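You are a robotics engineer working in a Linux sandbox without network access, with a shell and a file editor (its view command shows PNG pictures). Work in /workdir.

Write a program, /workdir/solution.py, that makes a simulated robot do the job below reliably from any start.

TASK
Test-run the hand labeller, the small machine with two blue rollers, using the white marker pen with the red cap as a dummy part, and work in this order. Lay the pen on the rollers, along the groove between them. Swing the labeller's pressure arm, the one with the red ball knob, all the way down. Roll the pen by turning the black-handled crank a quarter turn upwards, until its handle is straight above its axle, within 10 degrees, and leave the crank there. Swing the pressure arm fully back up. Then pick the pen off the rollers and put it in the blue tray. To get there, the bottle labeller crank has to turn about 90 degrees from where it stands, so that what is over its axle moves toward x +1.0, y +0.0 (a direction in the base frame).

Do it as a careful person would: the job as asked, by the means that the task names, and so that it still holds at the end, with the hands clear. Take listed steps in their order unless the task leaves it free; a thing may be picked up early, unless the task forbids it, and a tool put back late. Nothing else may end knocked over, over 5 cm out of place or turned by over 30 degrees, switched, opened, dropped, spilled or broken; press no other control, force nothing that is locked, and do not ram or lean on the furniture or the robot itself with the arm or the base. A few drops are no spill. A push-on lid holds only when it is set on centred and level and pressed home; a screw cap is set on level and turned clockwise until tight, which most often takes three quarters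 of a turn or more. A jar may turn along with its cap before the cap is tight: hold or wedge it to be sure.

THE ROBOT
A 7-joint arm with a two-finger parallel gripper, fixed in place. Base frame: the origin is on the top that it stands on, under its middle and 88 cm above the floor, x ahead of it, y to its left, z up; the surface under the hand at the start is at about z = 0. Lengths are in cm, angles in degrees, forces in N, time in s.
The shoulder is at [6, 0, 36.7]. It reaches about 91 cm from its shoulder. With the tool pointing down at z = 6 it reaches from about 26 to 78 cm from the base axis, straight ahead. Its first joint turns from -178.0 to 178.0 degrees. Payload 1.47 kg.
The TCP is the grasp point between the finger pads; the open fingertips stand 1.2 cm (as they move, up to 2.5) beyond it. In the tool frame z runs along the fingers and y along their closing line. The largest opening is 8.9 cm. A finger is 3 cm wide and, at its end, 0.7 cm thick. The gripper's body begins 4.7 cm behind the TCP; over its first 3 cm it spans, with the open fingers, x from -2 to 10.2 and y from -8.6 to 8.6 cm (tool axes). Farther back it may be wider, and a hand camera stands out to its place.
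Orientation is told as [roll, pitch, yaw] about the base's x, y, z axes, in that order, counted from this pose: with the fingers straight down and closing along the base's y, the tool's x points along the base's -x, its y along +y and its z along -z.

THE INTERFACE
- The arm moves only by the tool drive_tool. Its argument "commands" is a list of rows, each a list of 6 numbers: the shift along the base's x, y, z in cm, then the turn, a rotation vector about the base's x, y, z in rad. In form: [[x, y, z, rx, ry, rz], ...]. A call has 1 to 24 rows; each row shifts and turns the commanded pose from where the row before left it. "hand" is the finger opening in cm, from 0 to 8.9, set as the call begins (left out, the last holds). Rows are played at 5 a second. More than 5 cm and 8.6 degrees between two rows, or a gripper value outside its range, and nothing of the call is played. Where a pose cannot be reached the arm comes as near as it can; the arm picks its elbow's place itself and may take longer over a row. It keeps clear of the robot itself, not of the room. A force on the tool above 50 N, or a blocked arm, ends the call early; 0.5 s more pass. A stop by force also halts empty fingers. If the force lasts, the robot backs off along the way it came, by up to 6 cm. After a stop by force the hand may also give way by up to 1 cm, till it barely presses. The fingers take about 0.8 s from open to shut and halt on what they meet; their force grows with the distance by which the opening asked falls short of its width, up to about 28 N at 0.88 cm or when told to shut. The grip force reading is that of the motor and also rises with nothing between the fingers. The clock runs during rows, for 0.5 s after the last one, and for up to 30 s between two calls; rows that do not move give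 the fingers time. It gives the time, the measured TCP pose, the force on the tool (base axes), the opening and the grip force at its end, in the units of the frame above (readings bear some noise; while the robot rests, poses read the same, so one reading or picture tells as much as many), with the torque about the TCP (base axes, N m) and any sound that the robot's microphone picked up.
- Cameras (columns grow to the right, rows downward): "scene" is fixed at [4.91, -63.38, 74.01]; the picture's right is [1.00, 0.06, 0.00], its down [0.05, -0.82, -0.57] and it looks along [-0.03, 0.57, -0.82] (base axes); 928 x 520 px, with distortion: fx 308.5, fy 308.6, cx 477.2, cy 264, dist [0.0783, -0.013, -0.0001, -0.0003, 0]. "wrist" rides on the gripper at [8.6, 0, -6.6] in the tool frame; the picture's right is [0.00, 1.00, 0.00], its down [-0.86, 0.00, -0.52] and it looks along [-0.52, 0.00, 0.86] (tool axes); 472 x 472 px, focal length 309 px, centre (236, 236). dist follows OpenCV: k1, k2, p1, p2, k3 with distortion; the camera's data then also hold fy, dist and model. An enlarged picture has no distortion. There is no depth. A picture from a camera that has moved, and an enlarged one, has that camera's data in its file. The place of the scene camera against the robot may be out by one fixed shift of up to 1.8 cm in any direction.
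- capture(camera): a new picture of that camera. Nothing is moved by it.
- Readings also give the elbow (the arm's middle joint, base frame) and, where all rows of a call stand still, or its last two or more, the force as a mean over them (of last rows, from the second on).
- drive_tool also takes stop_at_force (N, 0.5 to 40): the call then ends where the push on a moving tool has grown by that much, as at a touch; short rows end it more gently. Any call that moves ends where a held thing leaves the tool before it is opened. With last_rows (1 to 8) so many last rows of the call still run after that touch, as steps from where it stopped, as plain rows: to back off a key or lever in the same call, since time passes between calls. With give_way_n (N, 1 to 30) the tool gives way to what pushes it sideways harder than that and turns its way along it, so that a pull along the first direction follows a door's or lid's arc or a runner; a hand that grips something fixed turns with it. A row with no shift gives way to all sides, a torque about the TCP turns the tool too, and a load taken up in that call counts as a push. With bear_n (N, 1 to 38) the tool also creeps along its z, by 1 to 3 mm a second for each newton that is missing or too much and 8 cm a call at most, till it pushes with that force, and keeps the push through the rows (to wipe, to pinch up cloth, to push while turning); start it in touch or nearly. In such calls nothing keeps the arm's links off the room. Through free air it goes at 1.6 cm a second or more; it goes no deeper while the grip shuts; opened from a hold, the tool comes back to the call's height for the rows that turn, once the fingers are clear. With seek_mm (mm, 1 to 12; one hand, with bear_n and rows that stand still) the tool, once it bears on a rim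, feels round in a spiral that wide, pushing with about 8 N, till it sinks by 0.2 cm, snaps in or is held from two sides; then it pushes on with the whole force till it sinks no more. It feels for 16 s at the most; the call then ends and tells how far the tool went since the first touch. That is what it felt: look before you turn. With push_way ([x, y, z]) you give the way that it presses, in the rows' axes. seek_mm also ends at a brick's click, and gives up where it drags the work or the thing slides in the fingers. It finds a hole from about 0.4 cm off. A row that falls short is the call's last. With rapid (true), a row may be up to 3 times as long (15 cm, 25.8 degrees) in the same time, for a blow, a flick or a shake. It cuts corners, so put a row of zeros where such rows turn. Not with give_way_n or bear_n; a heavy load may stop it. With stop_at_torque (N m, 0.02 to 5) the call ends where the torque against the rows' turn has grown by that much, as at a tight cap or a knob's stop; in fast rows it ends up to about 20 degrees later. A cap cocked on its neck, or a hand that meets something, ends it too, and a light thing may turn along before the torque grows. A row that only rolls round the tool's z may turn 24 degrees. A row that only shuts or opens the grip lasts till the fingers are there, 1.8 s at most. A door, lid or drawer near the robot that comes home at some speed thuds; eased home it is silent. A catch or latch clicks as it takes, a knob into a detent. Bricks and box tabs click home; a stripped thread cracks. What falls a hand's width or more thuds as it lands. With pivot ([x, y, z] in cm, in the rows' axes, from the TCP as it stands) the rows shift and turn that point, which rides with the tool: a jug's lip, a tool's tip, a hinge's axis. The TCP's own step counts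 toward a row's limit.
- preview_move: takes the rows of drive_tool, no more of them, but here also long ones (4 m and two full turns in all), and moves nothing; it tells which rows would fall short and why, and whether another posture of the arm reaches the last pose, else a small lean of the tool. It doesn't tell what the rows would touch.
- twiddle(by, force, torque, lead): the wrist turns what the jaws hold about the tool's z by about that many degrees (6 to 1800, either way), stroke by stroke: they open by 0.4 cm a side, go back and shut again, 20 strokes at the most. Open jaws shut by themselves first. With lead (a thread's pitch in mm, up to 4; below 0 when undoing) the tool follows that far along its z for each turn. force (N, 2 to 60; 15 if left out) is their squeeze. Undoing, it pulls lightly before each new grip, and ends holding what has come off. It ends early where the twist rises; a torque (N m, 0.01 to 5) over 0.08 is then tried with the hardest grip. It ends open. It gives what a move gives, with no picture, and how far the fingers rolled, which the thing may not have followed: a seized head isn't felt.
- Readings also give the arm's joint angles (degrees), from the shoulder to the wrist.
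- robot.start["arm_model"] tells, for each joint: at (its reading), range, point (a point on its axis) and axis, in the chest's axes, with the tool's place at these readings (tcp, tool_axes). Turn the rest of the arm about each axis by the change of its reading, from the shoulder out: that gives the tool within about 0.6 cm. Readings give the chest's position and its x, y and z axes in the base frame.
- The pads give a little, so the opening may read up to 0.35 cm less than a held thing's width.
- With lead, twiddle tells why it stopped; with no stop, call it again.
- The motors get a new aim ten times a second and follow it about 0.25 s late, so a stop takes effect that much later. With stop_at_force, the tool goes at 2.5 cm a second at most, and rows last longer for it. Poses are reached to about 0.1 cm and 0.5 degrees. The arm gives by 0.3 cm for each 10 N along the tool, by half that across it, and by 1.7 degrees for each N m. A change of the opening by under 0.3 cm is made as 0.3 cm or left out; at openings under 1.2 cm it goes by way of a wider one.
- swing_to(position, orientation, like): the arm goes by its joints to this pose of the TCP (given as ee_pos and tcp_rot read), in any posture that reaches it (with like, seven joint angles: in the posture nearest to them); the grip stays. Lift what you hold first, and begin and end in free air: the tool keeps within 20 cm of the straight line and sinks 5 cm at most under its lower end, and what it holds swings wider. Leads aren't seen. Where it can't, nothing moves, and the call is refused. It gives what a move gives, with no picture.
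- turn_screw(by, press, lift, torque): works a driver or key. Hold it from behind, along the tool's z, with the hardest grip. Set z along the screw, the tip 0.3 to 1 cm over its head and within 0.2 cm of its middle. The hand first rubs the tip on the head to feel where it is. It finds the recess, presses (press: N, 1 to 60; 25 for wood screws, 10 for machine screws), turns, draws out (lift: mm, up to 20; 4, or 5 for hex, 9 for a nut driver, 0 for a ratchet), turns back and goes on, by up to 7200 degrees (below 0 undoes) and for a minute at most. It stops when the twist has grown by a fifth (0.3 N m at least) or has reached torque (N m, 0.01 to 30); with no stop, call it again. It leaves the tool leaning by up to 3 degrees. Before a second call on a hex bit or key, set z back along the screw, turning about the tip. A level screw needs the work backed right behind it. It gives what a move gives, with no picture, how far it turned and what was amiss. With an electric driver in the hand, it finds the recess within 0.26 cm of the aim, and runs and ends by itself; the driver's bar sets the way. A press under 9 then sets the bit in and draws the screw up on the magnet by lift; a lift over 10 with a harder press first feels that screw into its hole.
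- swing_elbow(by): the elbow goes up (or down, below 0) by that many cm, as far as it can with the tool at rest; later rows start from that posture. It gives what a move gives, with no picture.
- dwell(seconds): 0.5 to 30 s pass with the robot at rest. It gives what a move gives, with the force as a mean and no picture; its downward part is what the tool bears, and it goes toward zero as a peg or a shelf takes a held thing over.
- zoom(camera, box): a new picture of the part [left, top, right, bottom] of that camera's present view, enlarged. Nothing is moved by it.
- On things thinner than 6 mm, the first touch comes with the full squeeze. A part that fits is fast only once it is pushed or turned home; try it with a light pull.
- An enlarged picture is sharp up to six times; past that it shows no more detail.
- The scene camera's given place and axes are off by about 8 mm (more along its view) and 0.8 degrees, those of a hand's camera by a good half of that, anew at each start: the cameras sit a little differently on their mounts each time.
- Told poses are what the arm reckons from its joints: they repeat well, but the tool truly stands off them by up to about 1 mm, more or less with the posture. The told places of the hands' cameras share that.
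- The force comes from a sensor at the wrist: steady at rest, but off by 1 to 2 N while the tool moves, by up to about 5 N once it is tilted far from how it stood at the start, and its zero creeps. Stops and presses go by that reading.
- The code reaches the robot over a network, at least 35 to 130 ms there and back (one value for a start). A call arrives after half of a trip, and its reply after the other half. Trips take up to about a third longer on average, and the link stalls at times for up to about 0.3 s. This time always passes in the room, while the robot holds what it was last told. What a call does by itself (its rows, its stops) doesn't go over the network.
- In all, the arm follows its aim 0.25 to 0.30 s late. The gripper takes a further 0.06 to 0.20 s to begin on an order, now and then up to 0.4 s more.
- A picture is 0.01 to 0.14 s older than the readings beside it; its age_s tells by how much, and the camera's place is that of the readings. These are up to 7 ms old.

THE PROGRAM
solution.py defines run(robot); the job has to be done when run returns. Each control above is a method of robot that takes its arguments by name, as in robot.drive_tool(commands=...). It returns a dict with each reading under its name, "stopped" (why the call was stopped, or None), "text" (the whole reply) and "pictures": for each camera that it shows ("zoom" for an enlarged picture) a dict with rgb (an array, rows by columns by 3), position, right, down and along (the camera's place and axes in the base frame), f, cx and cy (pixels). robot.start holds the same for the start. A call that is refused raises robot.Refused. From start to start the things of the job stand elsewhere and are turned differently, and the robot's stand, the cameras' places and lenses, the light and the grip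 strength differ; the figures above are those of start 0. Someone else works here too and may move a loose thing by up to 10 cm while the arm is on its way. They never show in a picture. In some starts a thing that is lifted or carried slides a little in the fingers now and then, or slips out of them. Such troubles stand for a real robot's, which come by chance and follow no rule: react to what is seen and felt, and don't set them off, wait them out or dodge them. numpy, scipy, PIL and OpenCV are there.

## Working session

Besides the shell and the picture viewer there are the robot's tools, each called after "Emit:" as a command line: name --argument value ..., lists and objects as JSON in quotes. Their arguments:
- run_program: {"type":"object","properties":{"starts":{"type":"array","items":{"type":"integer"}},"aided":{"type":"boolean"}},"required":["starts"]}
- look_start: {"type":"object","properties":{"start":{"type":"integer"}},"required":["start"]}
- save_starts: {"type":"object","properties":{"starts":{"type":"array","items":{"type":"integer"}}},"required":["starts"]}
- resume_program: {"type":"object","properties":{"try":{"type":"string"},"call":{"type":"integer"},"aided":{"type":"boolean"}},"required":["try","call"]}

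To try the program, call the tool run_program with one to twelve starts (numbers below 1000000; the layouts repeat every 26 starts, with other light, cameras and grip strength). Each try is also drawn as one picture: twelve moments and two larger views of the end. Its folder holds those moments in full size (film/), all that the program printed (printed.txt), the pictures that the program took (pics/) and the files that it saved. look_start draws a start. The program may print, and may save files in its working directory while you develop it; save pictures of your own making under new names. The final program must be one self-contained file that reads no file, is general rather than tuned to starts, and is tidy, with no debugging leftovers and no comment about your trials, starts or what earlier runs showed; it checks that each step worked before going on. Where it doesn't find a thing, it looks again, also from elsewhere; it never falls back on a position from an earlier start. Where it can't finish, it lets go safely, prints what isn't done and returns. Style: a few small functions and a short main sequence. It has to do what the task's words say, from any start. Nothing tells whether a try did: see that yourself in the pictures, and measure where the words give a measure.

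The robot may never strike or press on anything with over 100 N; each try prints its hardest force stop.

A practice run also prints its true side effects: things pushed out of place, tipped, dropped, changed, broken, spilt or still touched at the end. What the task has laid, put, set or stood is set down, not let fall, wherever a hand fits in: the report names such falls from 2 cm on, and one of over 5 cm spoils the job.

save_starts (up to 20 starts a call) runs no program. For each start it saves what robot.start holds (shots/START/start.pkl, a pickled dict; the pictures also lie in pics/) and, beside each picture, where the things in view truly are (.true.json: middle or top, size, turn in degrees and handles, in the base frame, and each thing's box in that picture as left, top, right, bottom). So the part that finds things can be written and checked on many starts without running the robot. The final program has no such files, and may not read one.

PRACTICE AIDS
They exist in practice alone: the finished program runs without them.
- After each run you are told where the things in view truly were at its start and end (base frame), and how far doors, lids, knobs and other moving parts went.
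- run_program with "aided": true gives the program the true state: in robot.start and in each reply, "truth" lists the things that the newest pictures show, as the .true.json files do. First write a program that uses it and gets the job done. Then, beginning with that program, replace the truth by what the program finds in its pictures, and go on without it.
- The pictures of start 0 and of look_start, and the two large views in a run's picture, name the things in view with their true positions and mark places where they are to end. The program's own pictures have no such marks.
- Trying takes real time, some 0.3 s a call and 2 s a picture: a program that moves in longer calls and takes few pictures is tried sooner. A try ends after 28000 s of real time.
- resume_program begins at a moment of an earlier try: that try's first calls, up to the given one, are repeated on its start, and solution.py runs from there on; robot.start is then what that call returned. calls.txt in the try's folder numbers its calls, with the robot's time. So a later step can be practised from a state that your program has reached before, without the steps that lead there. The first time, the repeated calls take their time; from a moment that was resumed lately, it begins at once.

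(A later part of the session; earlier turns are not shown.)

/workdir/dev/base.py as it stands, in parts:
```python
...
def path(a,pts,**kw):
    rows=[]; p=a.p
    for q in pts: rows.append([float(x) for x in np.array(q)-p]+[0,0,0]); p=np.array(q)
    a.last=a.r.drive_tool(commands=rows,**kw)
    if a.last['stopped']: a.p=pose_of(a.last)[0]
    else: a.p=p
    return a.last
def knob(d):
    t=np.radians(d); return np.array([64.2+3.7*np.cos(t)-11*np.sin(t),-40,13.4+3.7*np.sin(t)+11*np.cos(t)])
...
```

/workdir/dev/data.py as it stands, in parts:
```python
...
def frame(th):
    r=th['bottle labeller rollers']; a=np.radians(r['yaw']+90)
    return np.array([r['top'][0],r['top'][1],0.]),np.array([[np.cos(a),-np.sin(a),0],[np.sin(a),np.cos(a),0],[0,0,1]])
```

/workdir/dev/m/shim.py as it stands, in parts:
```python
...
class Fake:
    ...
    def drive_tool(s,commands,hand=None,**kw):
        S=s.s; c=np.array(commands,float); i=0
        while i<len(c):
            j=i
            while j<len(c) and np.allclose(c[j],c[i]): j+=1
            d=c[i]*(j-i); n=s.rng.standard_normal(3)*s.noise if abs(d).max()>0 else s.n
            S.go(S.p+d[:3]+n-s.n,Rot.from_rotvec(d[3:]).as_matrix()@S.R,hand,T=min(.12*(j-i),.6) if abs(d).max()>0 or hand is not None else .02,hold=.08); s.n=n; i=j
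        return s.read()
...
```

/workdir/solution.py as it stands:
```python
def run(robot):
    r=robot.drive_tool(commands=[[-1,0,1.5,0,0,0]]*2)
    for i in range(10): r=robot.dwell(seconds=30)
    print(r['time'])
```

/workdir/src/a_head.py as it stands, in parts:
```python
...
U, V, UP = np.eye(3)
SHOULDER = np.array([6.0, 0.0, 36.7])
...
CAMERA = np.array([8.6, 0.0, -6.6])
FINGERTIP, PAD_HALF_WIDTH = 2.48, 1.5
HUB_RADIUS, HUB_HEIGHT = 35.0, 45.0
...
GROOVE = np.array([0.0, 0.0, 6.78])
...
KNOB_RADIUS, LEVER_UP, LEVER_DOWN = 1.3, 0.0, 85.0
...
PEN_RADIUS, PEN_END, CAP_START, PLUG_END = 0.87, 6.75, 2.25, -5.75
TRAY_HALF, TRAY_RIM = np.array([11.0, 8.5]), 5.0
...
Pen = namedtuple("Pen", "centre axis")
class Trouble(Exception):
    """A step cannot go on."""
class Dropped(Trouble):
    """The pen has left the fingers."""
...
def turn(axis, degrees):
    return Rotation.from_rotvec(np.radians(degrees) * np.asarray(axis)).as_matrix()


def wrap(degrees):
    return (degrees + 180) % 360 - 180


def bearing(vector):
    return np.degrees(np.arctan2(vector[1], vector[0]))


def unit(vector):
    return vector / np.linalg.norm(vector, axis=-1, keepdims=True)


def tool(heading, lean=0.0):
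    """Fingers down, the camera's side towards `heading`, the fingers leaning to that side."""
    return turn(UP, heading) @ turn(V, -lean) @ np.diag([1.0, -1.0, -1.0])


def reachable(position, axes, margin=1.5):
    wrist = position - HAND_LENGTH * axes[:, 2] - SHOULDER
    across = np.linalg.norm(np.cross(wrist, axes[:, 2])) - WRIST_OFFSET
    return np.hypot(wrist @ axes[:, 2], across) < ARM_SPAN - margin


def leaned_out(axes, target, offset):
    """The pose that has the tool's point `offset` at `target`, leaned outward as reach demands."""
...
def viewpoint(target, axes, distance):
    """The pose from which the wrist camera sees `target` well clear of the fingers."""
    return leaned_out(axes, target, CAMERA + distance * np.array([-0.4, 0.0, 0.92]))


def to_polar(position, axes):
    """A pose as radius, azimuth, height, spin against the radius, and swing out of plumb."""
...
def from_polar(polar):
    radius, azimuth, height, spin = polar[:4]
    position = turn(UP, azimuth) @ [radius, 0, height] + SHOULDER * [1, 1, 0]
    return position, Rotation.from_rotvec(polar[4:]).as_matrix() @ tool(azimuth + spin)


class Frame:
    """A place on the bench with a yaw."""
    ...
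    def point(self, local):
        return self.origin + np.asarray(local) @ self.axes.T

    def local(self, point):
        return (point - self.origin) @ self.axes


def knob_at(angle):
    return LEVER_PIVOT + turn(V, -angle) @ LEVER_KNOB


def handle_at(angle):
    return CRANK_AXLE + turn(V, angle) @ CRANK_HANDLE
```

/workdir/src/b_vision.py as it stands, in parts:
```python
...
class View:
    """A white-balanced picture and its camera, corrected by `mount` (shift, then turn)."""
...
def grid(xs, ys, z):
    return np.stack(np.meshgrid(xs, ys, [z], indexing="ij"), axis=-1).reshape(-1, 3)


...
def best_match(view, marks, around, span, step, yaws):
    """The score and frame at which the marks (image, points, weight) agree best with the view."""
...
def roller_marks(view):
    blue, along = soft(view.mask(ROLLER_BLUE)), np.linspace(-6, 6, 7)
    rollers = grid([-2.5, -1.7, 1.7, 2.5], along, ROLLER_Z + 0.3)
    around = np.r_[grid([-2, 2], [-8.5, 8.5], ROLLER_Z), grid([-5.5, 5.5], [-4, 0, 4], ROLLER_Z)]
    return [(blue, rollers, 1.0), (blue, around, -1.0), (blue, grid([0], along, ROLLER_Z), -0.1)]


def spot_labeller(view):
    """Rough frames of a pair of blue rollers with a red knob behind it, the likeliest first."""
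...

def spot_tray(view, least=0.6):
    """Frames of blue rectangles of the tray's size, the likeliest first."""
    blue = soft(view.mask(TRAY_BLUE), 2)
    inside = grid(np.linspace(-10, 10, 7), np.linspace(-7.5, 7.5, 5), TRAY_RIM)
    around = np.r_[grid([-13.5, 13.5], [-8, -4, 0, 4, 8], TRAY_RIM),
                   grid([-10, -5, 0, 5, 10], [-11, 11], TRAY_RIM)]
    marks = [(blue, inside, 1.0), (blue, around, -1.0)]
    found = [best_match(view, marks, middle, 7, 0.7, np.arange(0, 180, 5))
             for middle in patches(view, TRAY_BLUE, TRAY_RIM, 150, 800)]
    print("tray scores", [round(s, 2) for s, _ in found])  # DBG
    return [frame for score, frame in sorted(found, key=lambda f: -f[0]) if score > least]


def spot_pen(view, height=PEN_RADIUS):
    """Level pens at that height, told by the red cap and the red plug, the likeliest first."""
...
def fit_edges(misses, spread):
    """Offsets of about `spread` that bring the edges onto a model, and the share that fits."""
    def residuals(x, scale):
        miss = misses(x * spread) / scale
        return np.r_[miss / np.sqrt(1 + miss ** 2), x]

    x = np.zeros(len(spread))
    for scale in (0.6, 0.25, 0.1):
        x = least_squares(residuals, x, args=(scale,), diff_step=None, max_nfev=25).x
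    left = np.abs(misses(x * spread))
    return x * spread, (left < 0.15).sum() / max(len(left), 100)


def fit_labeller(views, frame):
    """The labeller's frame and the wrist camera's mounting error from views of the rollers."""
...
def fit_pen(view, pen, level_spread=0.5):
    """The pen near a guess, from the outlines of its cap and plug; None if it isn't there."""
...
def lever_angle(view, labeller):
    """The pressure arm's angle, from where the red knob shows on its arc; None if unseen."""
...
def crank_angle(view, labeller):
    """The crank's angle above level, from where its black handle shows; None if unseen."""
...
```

View /workdir/shots/13/pics/000_scene.png

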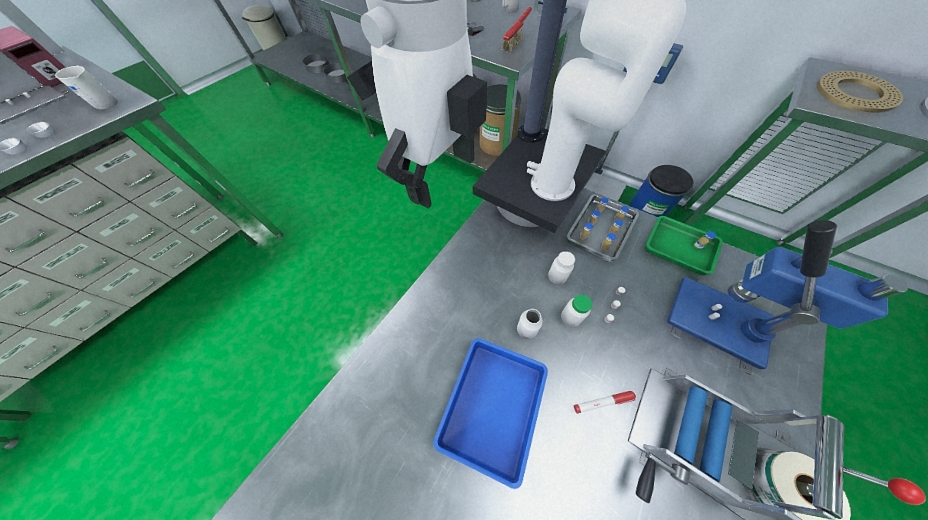

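```bash
cd /workdir; grep -rhoE "the call (was )?stopped[^\"]{0,90}|held thing[^\"]{0,60}" runs/*/printed.txt | sort | uniq -c | sort -rn | head; 
sed -i 's/def spot_tray(view, least=0.6)/def spot_tray(view, least=0.72)/; s/, diff_step=None//' src/b_vision.py
cat > src/c_arm.py <<'E'
# ---------------------------------------------------------------- the arm

class Arm:
    """The robot, with its latest readings and the pose last asked of it."""

    def __init__(self, robot):
        self.robot, self.mount = robot, np.zeros(6)
        self.read(robot.start)
        self.aim = self.position, self.axes

    def read(self, reply):
        self.position = np.array(reply["ee_pos"], float)
        self.axes = Rotation.from_euler("xyz", reply["tcp_rot"], degrees=True).as_matrix() @ tool(180)
        self.force, self.torque = np.array(reply["ft_force"]), np.array(reply["wrist_torque"])
        self.gap, self.wrist_joint = reply["finger_gap"], reply["joint angles"][6]
        self.reply = reply  # DBG

    def look(self, camera="wrist"):
        picture = self.robot.capture(camera=camera)["pictures"][camera]
        return View(picture, self.mount if camera == "wrist" else np.zeros(6))

    def grip(self, opening):
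        self.read(self.robot.drive_tool(commands=[[0] * 6] * 2, hand=opening))

    def follow(self, poses, step=4.0, degrees=7.5, pressing=False, **options):
        """Drive through the poses; False if a touch (stop_at_force) ended the move.

        While `pressing` the arm is bent, so rows count from its aim instead of from its pose.
        """
        position, axes = self.aim if pressing else (self.position, self.axes)
        rows = []
        for next_position, next_axes in poses:
            shift = next_position - position
            twist = Rotation.from_matrix(next_axes @ axes.T).as_rotvec()
            count = int(max(np.linalg.norm(shift) / step, np.degrees(np.linalg.norm(twist)) / degrees)) + 1
            rows += [(np.r_[shift, twist] / count).tolist()] * count
            position, axes = next_position, next_axes
        rows.append([0] * 6)
        self.aim = position, axes
        for first in range(0, len(rows), 24):
            reply = self.robot.drive_tool(commands=rows[first:first + 24], **options)
            self.read(reply)
            if reply["stopped"] or "out of reach" in reply["text"]:
                print("   stop:", reply["stopped"] or reply["text"][:300], self.position, self.force)  # DBG
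                self.aim = self.position, self.axes
                if "left the tool" in (reply["stopped"] or ""):
                    raise Dropped("what was held left the fingers")
                if reply["stopped"] and "stop_at_force" in options:
                    return False
                raise Trouble(reply["stopped"] or "a pose is out of reach")
        return True

    def move(self, position, axes=None, **options):
        return self.follow([(position, self.axes if axes is None else axes)], **options)

    def polar(self):
        polar = to_polar(self.position, self.axes)
        if abs(polar[3]) > 150 and polar[3] * self.wrist_joint > 0:
            polar[3] -= 360 * np.sign(polar[3])
        return polar

    def sweep(self, stations, **options):
        """Drive round the base through polar stations, so that the wrist never winds up."""
        poses, start = [], self.polar()
        for end in stations:
            change = np.abs(end - start)
            length = np.hypot(change[0], change[2]) + np.radians(change[1]) * max(start[0], end[0])
            angle = abs((end - start)[[1, 3]].sum()) + np.degrees(np.linalg.norm(change[4:]))
            count = int(max(length / 3.9, angle / 7.4)) + 1
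            poses += [from_polar(polar) for polar in np.linspace(start, end, count + 1)[1:]]
            start = end
        self.follow(poses, **options)

    def travel(self, position, axes, **options):
        self.sweep([to_polar(position, axes)], **options)

    def via_hub(self, goal, **options):
        """Draw in, swing round high and close to the base, and reach out to the polar `goal`."""
        hubs = [np.r_[HUB_RADIUS, polar[1], HUB_HEIGHT, polar[3], 0, 0, 0] for polar in (self.polar(), goal)]
        self.sweep(hubs + [goal], **options)


def survey(arm):
    """Pictures from where the arm is, then from all round the base."""
    yield arm.look()
    yield arm.look("scene")
    _, azimuth, _, spin = arm.polar()[:4]
    for next_azimuth in sorted(range(-105, 106, 30), key=lambda a: abs(a - azimuth)):
        arm.via_hub(np.r_[HUB_RADIUS, next_azimuth, HUB_HEIGHT, np.copysign(155, spin), 0, 0, 0])
        yield arm.look()
        yield arm.look("scene")


E
cat > src/d_job.py <<'E'
# ---------------------------------------------------------------- finding things

def in_the_open(labeller, point):
    """Whether the point is on the free part of the bench, before the row of machines."""
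    return labeller.local(point)[0] < -8 and 22 < np.hypot(*(point - SHOULDER)[:2]) < 88


def far_side(labeller):
    """The heading along the rollers that points away from the robot."""
    return labeller.yaw - np.copysign(90, labeller.local(SHOULDER)[1])


def measure_labeller(arm, labeller):
    """Look at the rollers from three sides, which also calibrates the wrist camera."""
    sideways = turn(labeller.axes[:, 1], -15) @ tool(far_side(labeller), 12)
    views = []
    for axes in (tool(labeller.yaw + 180, -15), sideways, tool(labeller.yaw, 40)):
        pose = viewpoint(labeller.point(GROOVE), axes, 30)
        if views:
            arm.travel(*pose)
        else:
            arm.via_hub(to_polar(*pose), hand=6)
            arm.read(arm.robot.swing_elbow(by=15))
        views.append(arm.look())
        print("view", arm.reply["joint angles"], arm.reply["elbow"])  # DBG
        if len(views) == 1:
            yaws = labeller.yaw + np.arange(-14, 15, 2)
            _, labeller = best_match(views[0], roller_marks(views[0]), labeller.origin, 6, 0.5, yaws)
        labeller, mount = fit_labeller(views, labeller)
        if labeller is None:
            return None
    arm.mount = mount
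    return labeller


def find_labeller(arm):
    for view in survey(arm):
        for rough in spot_labeller(view)[:1]:
            labeller = measure_labeller(arm, rough)
            if labeller:
                return labeller
    raise Trouble("the labeller was not found")


def find_tray(arm, labeller):
    for view in survey(arm):
        for rough in [tray for tray in spot_tray(view) if in_the_open(labeller, tray.origin)][:1]:
            axes = tool(bearing(rough.origin - SHOULDER), 35)
            arm.via_hub(to_polar(*viewpoint(rough.point(TRAY_RIM * UP), axes, 45)))
            for tray in spot_tray(arm.look(), least=0.85):
                if np.linalg.norm(tray.origin - rough.origin) < 16:
                    return tray
    raise Trouble("the tray was not found")


def find_pen(arm, labeller, mistaken):
    for view in survey(arm):
        for pen in spot_pen(view):
            if in_the_open(labeller, pen.centre) and sum(
                    np.linalg.norm(pen.centre - spot) < 4 for spot in mistaken) < 2:
                return pen
    raise Trouble("the pen was not found")


def pen_near(view, guess):
    """The pen that lies on the bench or in the tray near the guess, measured closely."""
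    for pen in spot_pen(view):
        if np.linalg.norm(pen.centre - guess.centre) < 14:
            return fit_pen(view, pen, level_spread=0.05)
    return None


def pen_in_groove(view, labeller):
    """The pen, if it lies down in the groove, either way round."""
    for way in (1, -1):
        pen = fit_pen(view, Pen(labeller.point(GROOVE), way * labeller.axes[:, 1]))
        if pen and np.all(np.abs(labeller.local(pen.centre) - GROOVE) < [0.5, 0.7, 0.5]) \
                and abs(pen.axis @ labeller.axes[:, 1]) > np.cos(np.radians(4)):
            return pen
    return None


# ---------------------------------------------------------------- handling the pen

def corner_pose(point, axes, across=0.0):
    """The pose that puts the pads' lowest corner, `across` along the closing line, at `point`."""
    return point - axes @ [-PAD_HALF_WIDTH, across, FINGERTIP], axes


def pinch_pose(centre, axes):
    """The pose that has a level pen with this centre just within the pads' lowest corner."""
    return corner_pose(centre - 0.62 * UP - unit(axes[:, 0] * [1, 1, 0]), axes)


def groove_lean(labeller, least):
    """The smallest lean along the rollers at which the groove is in reach."""
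    for lean in range(least, 41, 2):
        if reachable(*pinch_pose(labeller.point(GROOVE), tool(far_side(labeller), lean))):
            return lean
    raise Trouble("the rollers are out of reach")


def holds_pen(arm):
    return 1.35 < arm.gap < 2.15


def held_pen(arm):
    """Where the pen is in the fingers, in the base frame."""
    view, corner = arm.look(), arm.position + arm.axes @ [-PAD_HALF_WIDTH, 0, FINGERTIP]
    along = unit(arm.axes[:, 0] * [1, 1, 0])
    for way in (1, -1):
        pen = holds_pen(arm) and fit_pen(view, Pen(corner + 0.62 * UP + along, way * along))
        if pen:
            return pen
    raise Dropped("the pen is not in the fingers")


def grasp_pose(pen, lean, camera_at_cap):
    """The pinch on a lying pen, kept within the wrist's range and the arm's reach."""
    azimuth = bearing(pen.centre - SHOULDER)
    spin = np.clip(wrap(bearing(pen.axis if camera_at_cap else -pen.axis) - azimuth), -168, 168)
    position, axes = pinch_pose(pen.centre, tool(azimuth + spin, lean))
    return leaned_out(axes, pen.centre, (pen.centre - position) @ axes)


def fetch_pen(arm, labeller, lean, camera_at_cap):
    """Find the pen on the bench, pinch it in the middle and lift it."""
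    mistaken = []
    for _ in range(6):
        guess = find_pen(arm, labeller, mistaken)
        position, axes = grasp_pose(guess, lean, camera_at_cap)
        if np.linalg.norm(position - arm.position) > 45:
            arm.via_hub(to_polar(position + 13 * UP, axes), hand=4)
        else:
            arm.travel(position + 13 * UP, axes, hand=4)
        pen = pen_near(arm.look(), guess)
        if pen is None:
            mistaken.append(guess.centre)
            arm.move(arm.position + 10 * UP)
            continue
        position, axes = grasp_pose(pen, lean, camera_at_cap)
        arm.travel(position + 12 * UP, axes)
        arm.move(position + 3 * UP, axes, step=2)
        again = fit_pen(arm.look(), pen, level_spread=0.05)
        if again and np.linalg.norm(again.centre - pen.centre) < 1.0:
            arm.move(*grasp_pose(again, lean, camera_at_cap), step=0.5, stop_at_force=6)
            arm.grip(0)
            print("grasp", arm.position, arm.gap, arm.force)  # DBG
            if holds_pen(arm):
                arm.move(arm.position + 12 * UP, step=2)
                return
            arm.grip(4)
        arm.move(position + 16 * UP)
    raise Trouble("the pen could not be picked up")


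def before_rollers(labeller, axes, height=12.0):
    """A pose in front of the rollers, from which the hand gets in under the pressure arm."""
    return pinch_pose(labeller.point([-7, 0, height]), axes)


def set_in_groove(arm, labeller, lean):
    """Centre the held pen between the side plates, lower it to a touch and let go."""
    along = labeller.axes[:, 1]
    axes = turn(along, -3) @ tool(far_side(labeller), lean)
    arm.travel(*before_rollers(labeller, axes, 13))
    arm.follow([before_rollers(labeller, axes, 10), pinch_pose(labeller.point([0, 0, 10]), axes)], step=2)
    for nudge in (0, 0.25, -0.25, 0.5, -0.5):
        pen = held_pen(arm)
        levelling = Rotation.from_rotvec(np.cross(pen.axis, along) * np.sign(pen.axis @ along)).as_matrix()
        offset = levelling @ (arm.position - pen.centre)
        print("held", labeller.local(pen.centre).round(2), (pen.axis @ labeller.axes).round(3))  # DBG
        arm.move(labeller.point([0, nudge, 8.9]) + offset, levelling @ arm.axes, step=0.7, degrees=3)
        arm.move(labeller.point([0, nudge, 6.6]) + offset, step=0.2, stop_at_force=3.5)
        print("touch", labeller.local(arm.position - offset).round(2), arm.force, arm.torque)  # DBG
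        if (arm.position - offset)[2] < 8.0:
            arm.grip(2.6)
            arm.move(arm.position + 2 * UP, step=1)
            return
        arm.move(arm.position + 1.5 * UP, step=1)
    raise Trouble("the pen does not go in between the side plates")


def back_out(arm, labeller, height):
    """Leave the rollers to the front, then rise."""
    front = arm.position - labeller.axes[:, 0] * (labeller.local(arm.position)[0] + 9)
    arm.follow([(front, arm.axes), (np.r_[front[:2], height], arm.axes)], step=2.5)


def lay_pen(arm, labeller):
    """Lay the pen in the groove, the cap away from the crank so that the clip rolls over the top."""
    lean = groove_lean(labeller, least=10)
    camera_at_cap = wrap(far_side(labeller) - labeller.yaw) > 0
    for _ in range(4):
        try:
            fetch_pen(arm, labeller, lean, camera_at_cap)
            set_in_groove(arm, labeller, lean)
        except Dropped:
            arm.grip(4)
        laid = pen_in_groove(arm.look(), labeller)
        if labeller.local(arm.position)[0] > -9:
            back_out(arm, labeller, 24)
        if laid:
            return
    raise Trouble("the pen does not lie in the groove")


# ---------------------------------------------------------------- working the machine

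def knob_axes(labeller):
    """The most upright hand, closing about along the rollers, that reaches the knob."""
    towards = np.sign(-labeller.local(SHOULDER)[1])
    for heading, lean in ((0, 35), (0, 45), (0, 55), (10, 55), (20, 55), (25, 60), (32, 60), (40, 60)):
        axes = tool(labeller.yaw + towards * heading, lean)
        if reachable(labeller.point(knob_at(LEVER_UP - 10)), axes):
            return axes
    raise Trouble("the pressure arm is out of reach")


def swing_lever(arm, labeller, start, goal):
    """Take the knob and swing the pressure arm on to its stop, until it is seen to be there."""
    axes, way = knob_axes(labeller), np.sign(goal - start)

    def pose(angle, back=0.4):
        return labeller.point(knob_at(angle)) - back * axes[:, 2], axes

    arm.travel(labeller.point([-10, 0, 31]), axes, hand=5.5)
    arm.move(*pose(start, 8))
    for attempt in range(4):
        angle = lever_angle(arm.look(), labeller)
        if angle is None or attempt == 3 or way * (goal - angle) < 3:
            break
        arm.follow([pose(angle, 8), pose(angle)], step=1.5)
        arm.grip(0)
        print("knob grip", arm.gap, arm.force, arm.reply["finger_force"])  # DBG
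        try:
            arm.follow([pose(a) for a in np.arange(angle, goal - 3 * way, 4 * way)], pressing=True)
            print("knob arc", labeller.local(arm.position).round(2), arm.gap, arm.force @ labeller.axes)  # DBG
            arm.follow([pose(goal + a * way) for a in range(-2, 13)], pressing=True, stop_at_force=9)
            print("knob end", labeller.local(arm.position).round(2), arm.gap, arm.force @ labeller.axes)  # DBG
        except Dropped:
            pass
        arm.grip(5.5)
        arm.move(arm.position - 8 * axes[:, 2], step=2.5)
    arm.move(labeller.point([-10, 0, 31]))
    if angle is None or way * (goal - angle) >= 3:
        raise Trouble("the pressure arm is not at its stop")


def turn_crank(arm, labeller):
    """Cage the handle loosely and lead it up until it is seen to stand above the axle."""
    axes = turn(labeller.axes[:, 1], -40) @ tool(labeller.yaw - 90)

    def pose(angle, back=1.0):
        return labeller.point(handle_at(angle)) - back * axes[:, 2], axes

    arm.travel(labeller.point([-15, -8, 24]), axes, hand=4.5)
    arm.move(*pose(0, 10))
    for attempt in range(4):
        angle = crank_angle(arm.look(), labeller)
        if angle is None or attempt == 3 or abs(angle - 90) < 6:
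            break
        arm.follow([pose(angle, 10), pose(angle)], step=2)
        arm.grip(0)
        print("crank grip", arm.gap, arm.force)  # DBG
        arm.grip(arm.gap + 0.35)
        end = 90 + 2 * np.sign(90 - angle)
        arm.follow([pose(a) for a in np.linspace(angle, end, int(abs(end - angle) / 6) + 2)])
        print("crank end", labeller.local(arm.position + axes[:, 2]).round(2), arm.gap, arm.force @ labeller.axes)  # DBG
        arm.grip(4.5)
        arm.move(*pose(90, 10), step=2.5)
    arm.move(labeller.point([-15, -8, 24]))
    if angle is None or abs(angle - 90) >= 6:
        raise Trouble("the crank's handle is not above its axle")


E
cat > src/e_take.py <<'E'
# ---------------------------------------------------------------- off the rollers, into the tray

class Scoop:
    """Steers the tip of the front finger in the labeller's u and z, and its tilt to the front."""

    OPENING = 3.0

    def __init__(self, arm, labeller, lean):
        self.arm, self.labeller, self.upright = arm, labeller, tool(far_side(labeller), lean)
        self.across = -np.sign(self.upright[:, 1] @ labeller.axes[:, 0]) / 2
        self.v = -self.upright[:, 0] @ labeller.axes[:, 1] * (1.5 if lean == 0 else 0.5)
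        self.aim = np.array([-1.2, 8.3, 2.0])

    def pose(self, aim):
        axes = turn(self.labeller.axes[:, 1], -aim[2]) @ self.upright
        return corner_pose(self.labeller.point([aim[0], self.v, aim[1]]), axes, self.across * self.OPENING)

    def tip(self):
        offset = [-PAD_HALF_WIDTH, self.across * self.arm.gap, FINGERTIP]
        return self.labeller.local(self.arm.position + self.arm.axes @ offset)[[0, 2]]

    def load(self):
        return ((self.arm.force - self.rest) @ self.labeller.axes)[[0, 2]] * [-1, 1]

    def enter(self):
        position, axes = self.pose(self.aim)
        self.arm.travel(*before_rollers(self.labeller, axes), hand=self.OPENING)
        self.arm.follow([(position + 2.5 * UP, axes), (position, axes)], step=2)
        self.arm.move(position, axes)
        self.rest = self.arm.force

    def stroke(self, *changes, step=0.15):
        aims = self.aim + np.array(changes)
        self.aim = aims[-1]
        self.arm.follow([self.pose(aim) for aim in aims], step=step, degrees=1.5, pressing=True)
        print("   tip", self.tip().round(2), "aim", self.aim.round(2), "load", self.load().round(1), self.arm.gap)  # DBG

    def bear(self, index, force):
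        """Creep backwards (index 0) or down (index 1) until the tip bears with that force."""
        for _ in range(8):
            missing = force - self.load()[index]
            if abs(missing) < 0.9:
                break
            self.stroke(np.clip(0.055 * missing, -0.3, 0.3) * np.array([[1, 0, 0], [0, -1, 0]][index]))


def take_pen(arm, labeller):
    """Roll the pen up the idle roller with the front fingertip until the pads can close on it."""
    lean = groove_lean(labeller, least=0)
    for _ in range(3):
        scoop = Scoop(arm, labeller, lean)
        scoop.enter()
        if not pen_in_groove(arm.look(), labeller):
            raise Trouble("the pen is no longer in the groove")
        scoop.stroke([0, -1.3, 0], step=0.3)
        scoop.bear(1, 5)
        scoop.stroke([0.7, 0, 0])
        scoop.bear(0, 10)
        scoop.stroke([0, 0.25, 6])
        scoop.stroke([0.05, 0.35, 4], [0.4, 0.7, 7])
        arm.grip(0)
        print("closed", arm.gap)  # DBG
        if holds_pen(arm):
            arm.move(arm.position + 2.5 * UP, step=0.7)
            back_out(arm, labeller, 19)
            return
        arm.move(arm.position + 2.5 * UP, step=0.7, hand=Scoop.OPENING)
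    raise Trouble("the pen could not be taken off the rollers")


def fits_tray(tray, position, axes, centre, axis):
    """Whether the pen is clear of the tray's walls, and the hand either so or above the rim."""
    hand = np.r_[grid([-3.7, 3.7], [-6.3, 6.3], -4.7), grid([10.5], [-2.5, 2.5], -6.3)]
    points = tray.local(np.r_[position + hand @ axes.T, centre + np.outer([-1, 1], axis) * PEN_END])
    within = np.all(np.abs(points[:, :2]) < TRAY_HALF - 2.2, axis=1)
    return np.all(within | (points[:, 2] > TRAY_RIM + 0.4))


def tray_pose(arm, tray, pen):
    """The most upright pose that lays the held pen level on the tray's floor."""
    centre, axis = (pen.centre - arm.position) @ arm.axes, pen.axis @ arm.axes
    axis = axis * np.sign(axis[0])
    lean = np.degrees(np.arcsin(axis[2]))
    azimuth, spin = bearing(tray.origin - SHOULDER), arm.polar()[3]
    options = []
    for new_spin in range(-140, 141, 10):
        along = turn(UP, azimuth + new_spin) @ U
        for roll in range(-32, 33, 4):
            axes = turn(along, roll) @ tool(azimuth + new_spin, lean)
            for place in grid([-3, -1.5, 0, 1.5, 3], [-3, -1.5, 0, 1.5, 3], PEN_RADIUS + 0.3):
                position = tray.point(place) - axes @ centre
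                if reachable(position, axes, 1.0) and fits_tray(tray, position, axes, tray.point(place), along):
                    cost = abs(roll) + 2 * np.hypot(*place[:2]) + abs(new_spin - spin) / 30
                    options.append((cost + 6 * abs(along @ tray.axes[:, 1]), position, axes))
    if not options:
        raise Trouble("the tray is out of reach")
    return min(options, key=lambda option: option[0])[1:]


def set_in_tray(arm, tray):
    """Carry the pen over, check where the tray now stands, lower the pen to a touch and let go."""
    pen = held_pen(arm)
    position, axes = tray_pose(arm, tray, pen)
    arm.travel(position + 16 * UP, axes)
    print("over tray", arm.reply["joint angles"], to_polar(position, axes).round(1))  # DBG
    arm.move(position + 1.5 * UP, step=2)
    arm.move(position - 1.0 * UP, step=0.25, stop_at_force=3.5)
    print("tray touch", (arm.position - position).round(2), arm.force)  # DBG
    arm.grip(2.8)
    arm.move(arm.position + 16 * UP, step=2)


def run(robot):
    arm = Arm(robot)
    try:
        labeller = find_labeller(arm)
        lay_pen(arm, labeller)
        swing_lever(arm, labeller, LEVER_UP, LEVER_DOWN)
        turn_crank(arm, labeller)
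        swing_lever(arm, labeller, LEVER_DOWN, LEVER_UP)
        tray = find_tray(arm, labeller)
        print("tray", tray.origin.round(1), tray.yaw)  # DBG
        arm.via_hub(to_polar(*before_rollers(labeller, tool(far_side(labeller), 20), 22)))
        take_pen(arm, labeller)
        set_in_tray(arm, tray)
    except (Trouble, robot.Refused) as trouble:
        print("Not done:", trouble)
E
cat > build.sh <<'E'
cat src/a_head.py src/b_vision.py src/c_arm.py src/d_job.py src/e_take.py > solution.py
if [ "$1" = final ]; then sed -i '/# DBG$/d' solution.py; fi
python -m py_compile solution.py
E
sh build.sh; python - <<'E'
import sys; sys.path.insert(0,'dev')
from solution import *
for x,y,yaw in ((57,-40,0),(82.7,2.1,-45),(57,60,0)):
    L=Frame(x,y,yaw); print(groove_lean(L,0),groove_lean(L,10),(L.axes.T@knob_axes(L))[:,2])
    sideways = turn(L.axes[:, 1], -15) @ tool(far_side(L), 12)
    for axes in (tool(L.yaw + 180, -15), sideways, tool(L.yaw, 40)):
        p,R=viewpoint(L.point(GROOVE),axes,30); print(L.local(p).round(1),L.local(p+R@CAMERA).round(1),to_polar(p,R).round(1), np.abs(from_polar(to_polar(p,R))[1]-R).max())
E
```

```text
      7 held thing left th
      1 held thing left th [0.03, -0.06, 0.0] [-11.0, 0.1] | pen [57.1, -40.4,
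      1 held thing left t
0 10 [ 0.57357644  0.         -0.81915204]
[-8.7  0.  26.2] [-18.7   0.   30.3] [  58.2  -43.4   26.2 -136.6   -0.    -0.3    0. ] 1.9915985002059197e-16
[-5.5  1.  27.3] [-7.6 -6.  35.3] [ 59.9 -40.6  27.3 -51.   -0.2  -0.3   0. ] 2.220446049250313e-16
[-10.9   0.   25.1] [-8.5  0.  35.6] [ 56.6 -44.9  25.1  44.9   0.   -0.7   0. ] 1.2401310215141802e-16
22 22 [ 0.76975113  0.2801665  -0.57357644]
[-8.7  0.  26.2] [-18.7   0.   30.3] [ 71.    6.7  26.2 128.3  -0.2  -0.2   0. ] 3.3306690738754696e-16
[-5.5 -1.  27.3] [-7.6  6.  35.3] [72.3  4.2 27.3 42.4 -0.  -0.3  0. ] 2.220446049250313e-16
[-10.9  -0.   25.1] [-8.5  0.  35.6] [ 69.7   8.1  25.1 -53.1  -0.5  -0.5   0. ] 1.1102230246251565e-16
28 28 [ 0.78488557  0.36599815 -0.5       ]
[-9.4 -0.8 25.9] [-19.5  -0.9  29.7] [ 72.4  54.9  25.9 124.8   0.   -0.3   0. ] 4.440892098500626e-16
[-5.5 -1.  27.3] [-7.6  6.  35.3] [74.5 52.3 27.3 39.2  0.2 -0.3  0. ] 3.3306690738754696e-16
[-10.9   0.   25.1] [-8.5  0.  35.6] [ 72.2  56.2  25.1 -56.2   0.   -0.7   0. ] 0.0
```

Emit:
run_program --starts '[0]'

```text
start 0: the program ran to its end; ended at 115 s after 89 calls; force stops 0; side effects: none; picture: runs/037_start0/film.png
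truly, at the start (base frame, cm): marker pen middle [40.2, -47.2, 0.9], turned -12.0 degrees; bottle labeller rollers top [57.0, -40.0, 6.7], turned -90.0 degrees; bottle labeller pressure arm middle [64.2, -40.0, 20.6], turned to -0.0 degrees (shut 0.0, open 85.0); bottle labeller crank middle [54.0, -43.8, 6.0], turned to 90.0 degrees (shut 0.0, open 360.0); catch tray middle [6.2, -68.1, 2.5], turned 158.0 degrees; bottle cap middle [28.0, -30.0, 9.3], turned -61.0 degrees; bottle cap middle [20.0, -21.0, 9.3], turned 155.0 degrees; pill bottle middle [20.0, -39.0, 4.9], turned -40.0 degrees; vial crimper lever middle [52.8, -17.4, 30.0], turned to -0.0 degrees (shut 0.0, open 70.0); pill bottle middle [28.0, -30.0, 4.9], turned -61.0 degrees
truly, at the end (base frame, cm): marker pen middle [49.8, -34.6, 1.6], turned 93.0 degrees; bottle labeller rollers top [57.0, -40.0, 6.7], turned -90.0 degrees; bottle labeller pressure arm middle [64.2, -40.0, 20.6], turned to -0.0 degrees (shut 0.0, open 85.0); bottle labeller crank middle [54.0, -43.8, 6.0], turned to 90.0 degrees (shut 0.0, open 360.0); catch tray middle [6.2, -68.1, 2.5], turned 158.0 degrees; bottle labeller idle roller middle [59.1, -40.0, 6.0], turned to 0.0 degrees (shut 0.0, open 360.0); vial crimper lever middle [52.8, -17.4, 30.0], turned to -0.0 degrees (shut 0.0, open 70.0); vial crimper ram middle [54.5, -11.0, 16.6], slid to -0.0 (shut 0.0, open 4.5); bottle cap middle [28.0, -30.0, 9.3], turned -61.0 degrees; desiccant canister middle [36.0, -25.4, 1.0], turned 16.0 degrees; desiccant canister middle [36.1, -20.9, 1.0], turned -162.0 degrees; label roll middle [71.5, -40.0, 5.0], turned 144.0 degrees; pill bottle middle [28.0, -30.0, 4.9], turned -61.0 degrees; desiccant canister middle [35.8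, -16.5, 1.0], turned -107.0 degrees; pill bottle middle [20.0, -39.0, 4.9], turned -40.0 degrees; bottle cap middle [20.0, -21.0, 9.3], turned 155.0 degrees
truly, parts that move: bottle labeller pressure arm turns from 0 (shut) to 85 (open) degrees: -0 at the start, -0 to -0 on the way, -0 at the end; bottle labeller crank turns from 0 (shut) to 360 (open) degrees: 90 at the start, 90 to 90 on the way, 90 at the end; vial crimper lever turns from 0 (shut) to 70 (open) degrees: -0 at the start, -0 to -0 on the way, -0 at the end; bottle labeller idle roller turns from 0 (shut) to 360 (open) degrees: 0 at the start, 0 to 0 on the way, 0 at the end; vial crimper ram slides from 0 (shut) to 45 (open) mm: -0 at the start, -0 to -0 on the way, -0 at the end; syrup filler stroke dial turns from 0 (shut) to 180 (open) degrees: 90 at the start, 90 to 90 on the way, 90 at the end
 -0.3  0.1]
pen scores [np.float64(1.5)]
pen scores [np.float64(0.89), np.float64(1.48), np.float64(1.0)]
pen scores [np.float64(1.5)]
fit pen [ 49.49 -34.34   0.9 ] [-0.033  0.999  0.005] 0.68
fit pen [ 49.49 -34.36   0.96] [-0.047  0.999  0.025] 0.65
   stop: stopped in row 3: the force on the tool changed by as much as was asked; the commanded pose now lies on the row's line, as far along as the tool got [ 49.39 -34.7    5.85] [ 0.5 -3.9 -0.4]
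grasp [ 49.45 -34.39   5.9 ] 0.0 [-0.4 -0.8  0. ]
pen scores [np.float64(1.5)]
pen scores [np.float64(0.89), np.float64(1.47), np.float64(1.0)]
pen scores [np.float64(1.5)]
fit pen [ 49.59 -34.32   0.89] [-0.057  0.998  0.004] 0.68
fit pen [ 49.49 -34.33   0.95] [-0.047  0.999  0.025] 0.63
   stop: stopped in row 3: the force on the tool changed by as much as was asked; the commanded pose now lies on the row's line, as far along as the tool got [ 49.64 -34.74   5.72] [ 0.6 -2.  -0.6]
grasp [ 49.63 -34.74   5.81] 0.0 [-0.2 -0.1  0.4]
pen scores [np.float64(1.5)]
pen scores [np.float64(0.89), np.float64(1.47), np.float64(1.0)]
pen scores [np.float64(1.5)]
fit pen [ 49.41 -34.36   0.89] [-0.037  0.999  0.004] 0.73
fit pen [ 49.53 -34.34   0.95] [-0.05   0.998  0.025] 0.64
   stop: stopped in row 3: the force on the tool changed by as much as was asked; the commanded pose now lies on the row's line, as far along as the tool got [ 49.41 -34.71   5.58] [ 0.5 -1.6  0.1]
grasp [ 49.43 -34.71   5.69] 0.0 [-0.1 -0.5  0.2]
pen scores [np.float64(1.5)]
pen scores [np.float64(0.89), np.float64(1.47), np.float64(1.0)]
pen scores [np.float64(1.5)]
fit pen [ 49.49 -34.31   0.9 ] [-0.058  0.998  0.005] 0.75
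fit pen [ 49.49 -34.33   0.96] [-0.048  0.998  0.028] 0.66
   stop: stopped in row 2: the force on the tool changed by as much as was asked; the commanded pose now lies on the row's line, as far along as the tool got [ 49.59 -34.73   6.17] [ 0.3 -1.3  1. ]
grasp [ 49.57 -34.73   6.16] 0.0 [-0.1 -0.4  0.2]
pen scores [np.float64(1.49)]
pen scores [np.float64(0.87), np.float64(1.47), np.float64(1.0)]
pen scores [np.float64(1.49)]
fit pen [ 49.57 -34.32   0.89] [-0.056  0.998  0.004] 0.71
fit pen [ 49.49 -34.36   0.95] [-0.049  0.998  0.025] 0.67
   stop: stopped in row 5: the force on the tool changed by as much as was asked; the commanded pose now lies on the row's line, as far along as the tool got [ 49.53 -34.76   5.08] [ 0.  -0.8  0.6]
grasp [ 49.54 -34.76   5.13] 0.0 [-0.2 -0.1  1.3]
Not done: the pen could not be picked up
```

```bash
cd /workdir; head -30 runs/037_start0/printed.txt
```

```text
labeller scores [np.float64(1.41)]
view [-68.1, 17.9, 22.7, 110.4, 6.1, 42.9, 128.8] [13.0, -11.9, 63.1]
fit labeller [ 57.76 -39.93   0.  ] -0.29 [ 0.06  0.02 -0.01  0.4  -0.4  -0.56 -0.05 -0.06] 0.97
view [-69.1, 19.5, 31.0, 111.0, -16.7, 33.7, 62.8] [13.51, -12.09, 62.8]
fit labeller [ 56.9  -39.91   0.  ] -0.31 [-0.01  0.05 -0.02 -0.17 -0.88 -0.47 -0.03 -0.  ] 0.96
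view [-123.5, 41.9, 73.7, 127.6, -16.6, 17.0, -48.0] [-1.2, -20.0, 57.49]
fit labeller [ 56.96 -39.92   0.  ] -0.24 [-0.    0.07 -0.04 -0.02 -0.84 -0.28 -0.04 -0.1 ] 0.96
pen scores [np.float64(1.0)]
pen scores [np.float64(0.88), np.float64(1.47), np.float64(1.0)]
pen scores [np.float64(1.5)]
fit pen [ 39.89 -46.97   0.85] [ 0.975 -0.222 -0.002] 0.76
fit pen [ 39.94 -47.12   0.82] [ 0.978 -0.209 -0.008] 0.73
grasp [ 39.87 -47.15   2.93] 1.67 [ 0.2 -0.2  0.2]
   stop: stopped in row 18: the held thing left the tool; the commanded pose is now the measured one [ 49.88 -40.01  15.08] [ 0.3 -0.3  0.5]
pen scores [np.float64(1.5)]
pen scores [np.float64(0.87), np.float64(1.48), np.float64(1.0)]
pen scores [np.float64(1.5)]
fit pen [ 49.58 -34.33   0.9 ] [-0.058  0.998  0.005] 0.71
fit pen [ 49.49 -34.34   0.95] [-0.049  0.998  0.026] 0.67
   stop: stopped in row 3: the force on the tool changed by as much as was asked; the commanded pose now lies on the row's line, as far along as the tool got [ 49.58 -34.72   5.67] [-0.2 -1.2 -0.3]
grasp [ 49.6  -34.72   5.7 ] 0.0 [ 0.2 -0.3  0.1]
pen scores [np.float64(1.5)]
pen scores [np.float64(0.89), np.float64(1.48), np.float64(1.0)]
pen scores [np.float64(1.5)]
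fit pen [ 49.49 -34.34   0.9 ] [-0.033  0.999  0.005] 0.68
fit pen [ 49.49 -34.36   0.96] [-0.047  0.999  0.025] 0.65
   stop: stopped in row 3: the force on the tool changed by as much as was asked; the commanded pose now lies on the row's line, as far along as the tool got [ 49.39 -34.7    5.85] [ 0.5 -3.9 -0.4]
grasp [ 49.45 -34.39   5.9 ] 0.0 [-0.4 -0.8  0. ]
pen scores [np.float64(1.5)]
pen scores [np.float64(0.89), np.float64(1.47), np.float64(1.0)]
```

View /workdir/runs/037_start0/film.png

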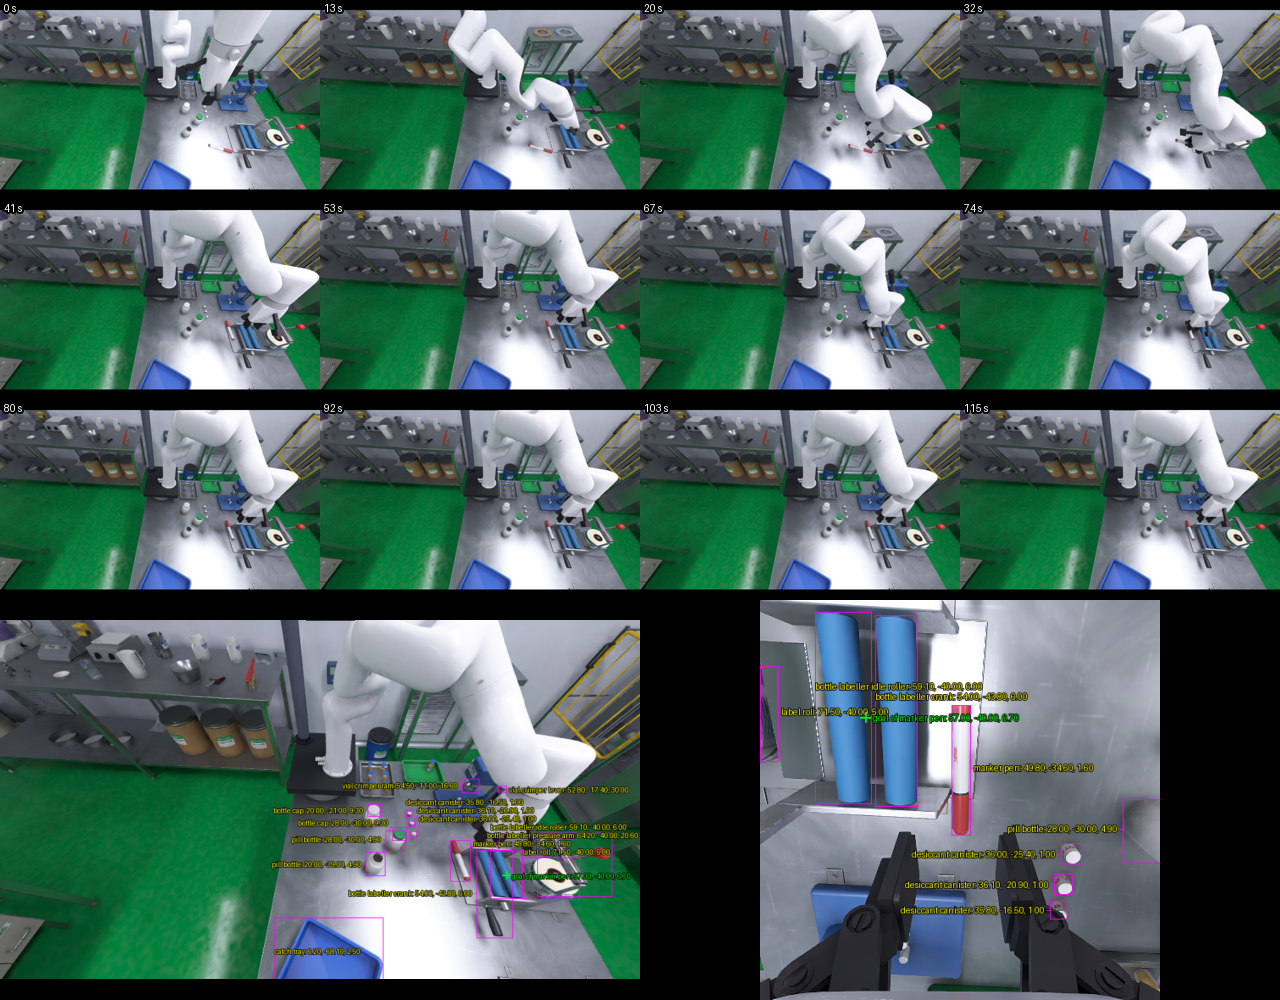

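```bash
cd /workdir; head -28 runs/037_start0/calls.txt | tr '\n' ';'; cat > mk.sh <<'E'
# experiment build: library + stdin
sh build.sh; cat >> solution.py
E
sh mk.sh <<'E'
def run(robot):
    arm=Arm(robot); arm.read(robot.dwell(seconds=.5)); arm.mount=np.array([-.04,-.02,-.84,-.28,-.04,-.1])
    L=Frame(56.96,-39.92,-.24)
    def show():
        p=held_pen(arm); print(arm.reply['time'],arm.gap,arm.reply['finger_force'],((p.centre-arm.position)@arm.axes).round(2),(p.axis@arm.axes).round(3))
    show()
    for i in range(3):
        arm.move(arm.position+4*UP,step=2); show()
    a,b=arm.polar(),to_polar(*before_rollers(L,tool(-90,10),13))
    for q in np.linspace(a,b,7)[1:]:
        arm.sweep([q]); show()
    for i in range(3):
        arm.read(robot.dwell(seconds=3)); show()
E
```

```text
1 0.1 s capture;2 4.0 s drive_tool;3 5.0 s swing_elbow;4 5.1 s capture;5 8.9 s drive_tool;6 8.9 s capture;7 13.4 s drive_tool;8 13.5 s capture;9 14.0 s capture;10 14.3 s capture;11 20.4 s drive_tool;12 23.2 s drive_tool;13 23.3 s capture;14 24.6 s drive_tool;15 26.4 s drive_tool;16 26.5 s capture;17 28.8 s drive_tool;18 30.2 s drive_tool;19 32.5 s drive_tool;20 36.8 s drive_tool;21 38.4 s drive_tool;22 38.5 s capture;23 40.4 s drive_tool;24 40.5 s capture;25 40.8 s capture;26 43.0 s drive_tool;27 43.1 s capture;28 44.4 s drive_tool;
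```

Emit:
resume_program --try "037_start0" --call 18

```text
start 0: the program crashed; ended at 46 s after 19 calls; force stops 0; side effects: none; picture: runs/038_start0/film.png
truly, at the start (base frame, cm): marker pen middle [40.2, -47.2, 0.9], turned -12.0 degrees; bottle labeller rollers top [57.0, -40.0, 6.7], turned -90.0 degrees; bottle labeller pressure arm middle [64.2, -40.0, 20.6], turned to -0.0 degrees (shut 0.0, open 85.0); bottle labeller crank middle [54.0, -43.8, 6.0], turned to 90.0 degrees (shut 0.0, open 360.0); catch tray middle [6.2, -68.1, 2.5], turned 158.0 degrees; bottle cap middle [28.0, -30.0, 9.3], turned -61.0 degrees; bottle cap middle [20.0, -21.0, 9.3], turned 155.0 degrees; pill bottle middle [20.0, -39.0, 4.9], turned -40.0 degrees; vial crimper lever middle [52.8, -17.4, 30.0], turned to -0.0 degrees (shut 0.0, open 70.0); pill bottle middle [28.0, -30.0, 4.9], turned -61.0 degrees
truly, at the end (base frame, cm): marker pen middle [44.0, -37.7, 1.2], turned 113.0 degrees; bottle labeller rollers top [57.0, -40.0, 6.7], turned -90.0 degrees; bottle labeller pressure arm middle [64.2, -40.0, 20.6], turned to -0.0 degrees (shut 0.0, open 85.0); bottle labeller crank middle [54.0, -43.8, 6.0], turned to 90.0 degrees (shut 0.0, open 360.0); catch tray middle [6.2, -68.1, 2.5], turned 158.0 degrees; bottle labeller idle roller middle [59.1, -40.0, 6.0], turned to 0.0 degrees (shut 0.0, open 360.0); label roll middle [71.5, -40.0, 5.0], turned 144.0 degrees; desiccant canister middle [36.0, -25.4, 1.0], turned 16.0 degrees; bottle cap middle [28.0, -30.0, 9.3], turned -61.0 degrees; pill bottle middle [28.0, -30.0, 4.9], turned -61.0 degrees; desiccant canister middle [36.1, -20.9, 1.0], turned -162.0 degrees; vial crimper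 ram middle [54.5, -11.0, 16.6], slid to -0.0 (shut 0.0, open 4.5); desiccant canister middle [35.8, -16.5, 1.0], turned -107.0 degrees; pill bottle middle [20.0, -39.0, 4.9], turned -40.0 degrees; syrup filler stroke dial middle [70.5, -66.9, 9.0], turned to 90.0 degrees (shut 0.0, open 180.0); bottle cap middle [20.0, -21.0, 9.3], turned 155.0 degrees
truly, parts that move: bottle labeller pressure arm turns from 0 (shut) to 85 (open) degrees: -0 at the start, -0 to -0 on the way, -0 at the end; bottle labeller crank turns from 0 (shut) to 360 (open) degrees: 90 at the start, 90 to 90 on the way, 90 at the end; vial crimper lever turns from 0 (shut) to 70 (open) degrees: -0 at the start, -0 to -0 on the way, -0 at the end; bottle labeller idle roller turns from 0 (shut) to 360 (open) degrees: 0 at the start, 0 to 0 on the way, 0 at the end; vial crimper ram slides from 0 (shut) to 45 (open) mm: -0 at the start, -0 to -0 on the way, -0 at the end; syrup filler stroke dial turns from 0 (shut) to 180 (open) degrees: 90 at the start, 90 to 90 on the way, 90 at the end
fit pen [ 40.3  -47.32   0.09] [-0.976  0.209 -0.056] 0.49
fit pen [ 40.28 -47.35   0.  ] [ 0.974 -0.214  0.078] 0.83
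31.3 1.67 28.0 [-0.97 -0.09  2.79] [-0.968 -0.003 -0.252]
fit pen [ 40.39 -47.38   4.08] [-0.976  0.21  -0.048] 0.47
fit pen [ 40.37 -47.38   3.9 ] [ 0.973 -0.212  0.086] 0.83
33.0 1.67 28.0 [-1.02 -0.13  2.96] [-0.966 -0.001 -0.26 ]
fit pen [ 40.35 -47.36   8.01] [-0.975  0.216 -0.054] 0.46
fit pen [ 40.34 -47.34   7.85] [ 0.973 -0.213  0.087] 0.81
34.6 1.67 27.6 [-0.99 -0.13  2.94] [-0.966 -0.002 -0.26 ]
fit pen [ 40.39 -47.42  12.  ] [-0.974  0.218 -0.054] 0.49
fit pen [ 40.37 -47.41  11.82] [ 0.973 -0.215  0.089] 0.84
36.3 1.67 27.8 [-1.03 -0.15  2.93] [-0.965 -0.004 -0.262]
fit pen [ 42.32 -46.13  12.01] [-0.993 -0.081 -0.085] 0.47
fit pen [ 42.31 -46.14  11.8 ] [0.989 0.081 0.127] 0.8
37.9 1.67 27.8 [-1.06 -0.13  3.03] [-0.964 -0.005 -0.267]
fit pen [ 44.1  -44.8   12.09] [-0.926 -0.359 -0.115] 0.44
fit pen [ 44.1  -44.8   11.89] [0.921 0.357 0.154] 0.76
39.6 1.67 28.0 [-1.06 -0.13  3.  ] [-0.962 -0.007 -0.274]
fit pen [ 45.7 -43.5  12. ] [-0.778 -0.617 -0.121] 0.46
fit pen [ 45.71 -43.51  11.79] [0.775 0.611 0.164] 0.74
41.4 1.67 27.8 [-1.08 -0.12  3.  ] [-0.962 -0.008 -0.273]
fit pen [ 46.87 -42.    13.41] [-0.605 -0.794  0.056] 0.37
fit pen [ 47.33 -42.01  11.96] [0.55  0.819 0.161] 0.71
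43.1 1.67 28.1 [-1.13 -0.13  2.97] [-0.96  -0.006 -0.28 ]
fit pen [ 48.79 -40.74  12.09] [-0.322 -0.943 -0.081] 0.37
fit pen [ 48.67 -40.71  11.86] [0.3   0.945 0.132] 0.72
44.8 1.67 27.8 [-1.12 -0.06  3.03] [-0.962 -0.008 -0.272]
   stop: stopped in row 4: the held thing left the tool; the commanded pose is now the measured one [ 50.01 -39.93  15.1 ] [ 0.3 -0.3  0.6]
Traceback (most recent call last):
  File "solution.py", line 855, in run
    arm.sweep([q]); show()
    ~~~~~~~~~^^^^^
  File "solution.py", line 420, in sweep
    self.follow(poses, **options)
    ~~~~~~~~~~~^^^^^^^^^^^^^^^^^^
  File "solution.py", line 395, in follow
    raise Dropped("what was held left the fingers")
<run_path>.Dropped: what was held left the fingers
```

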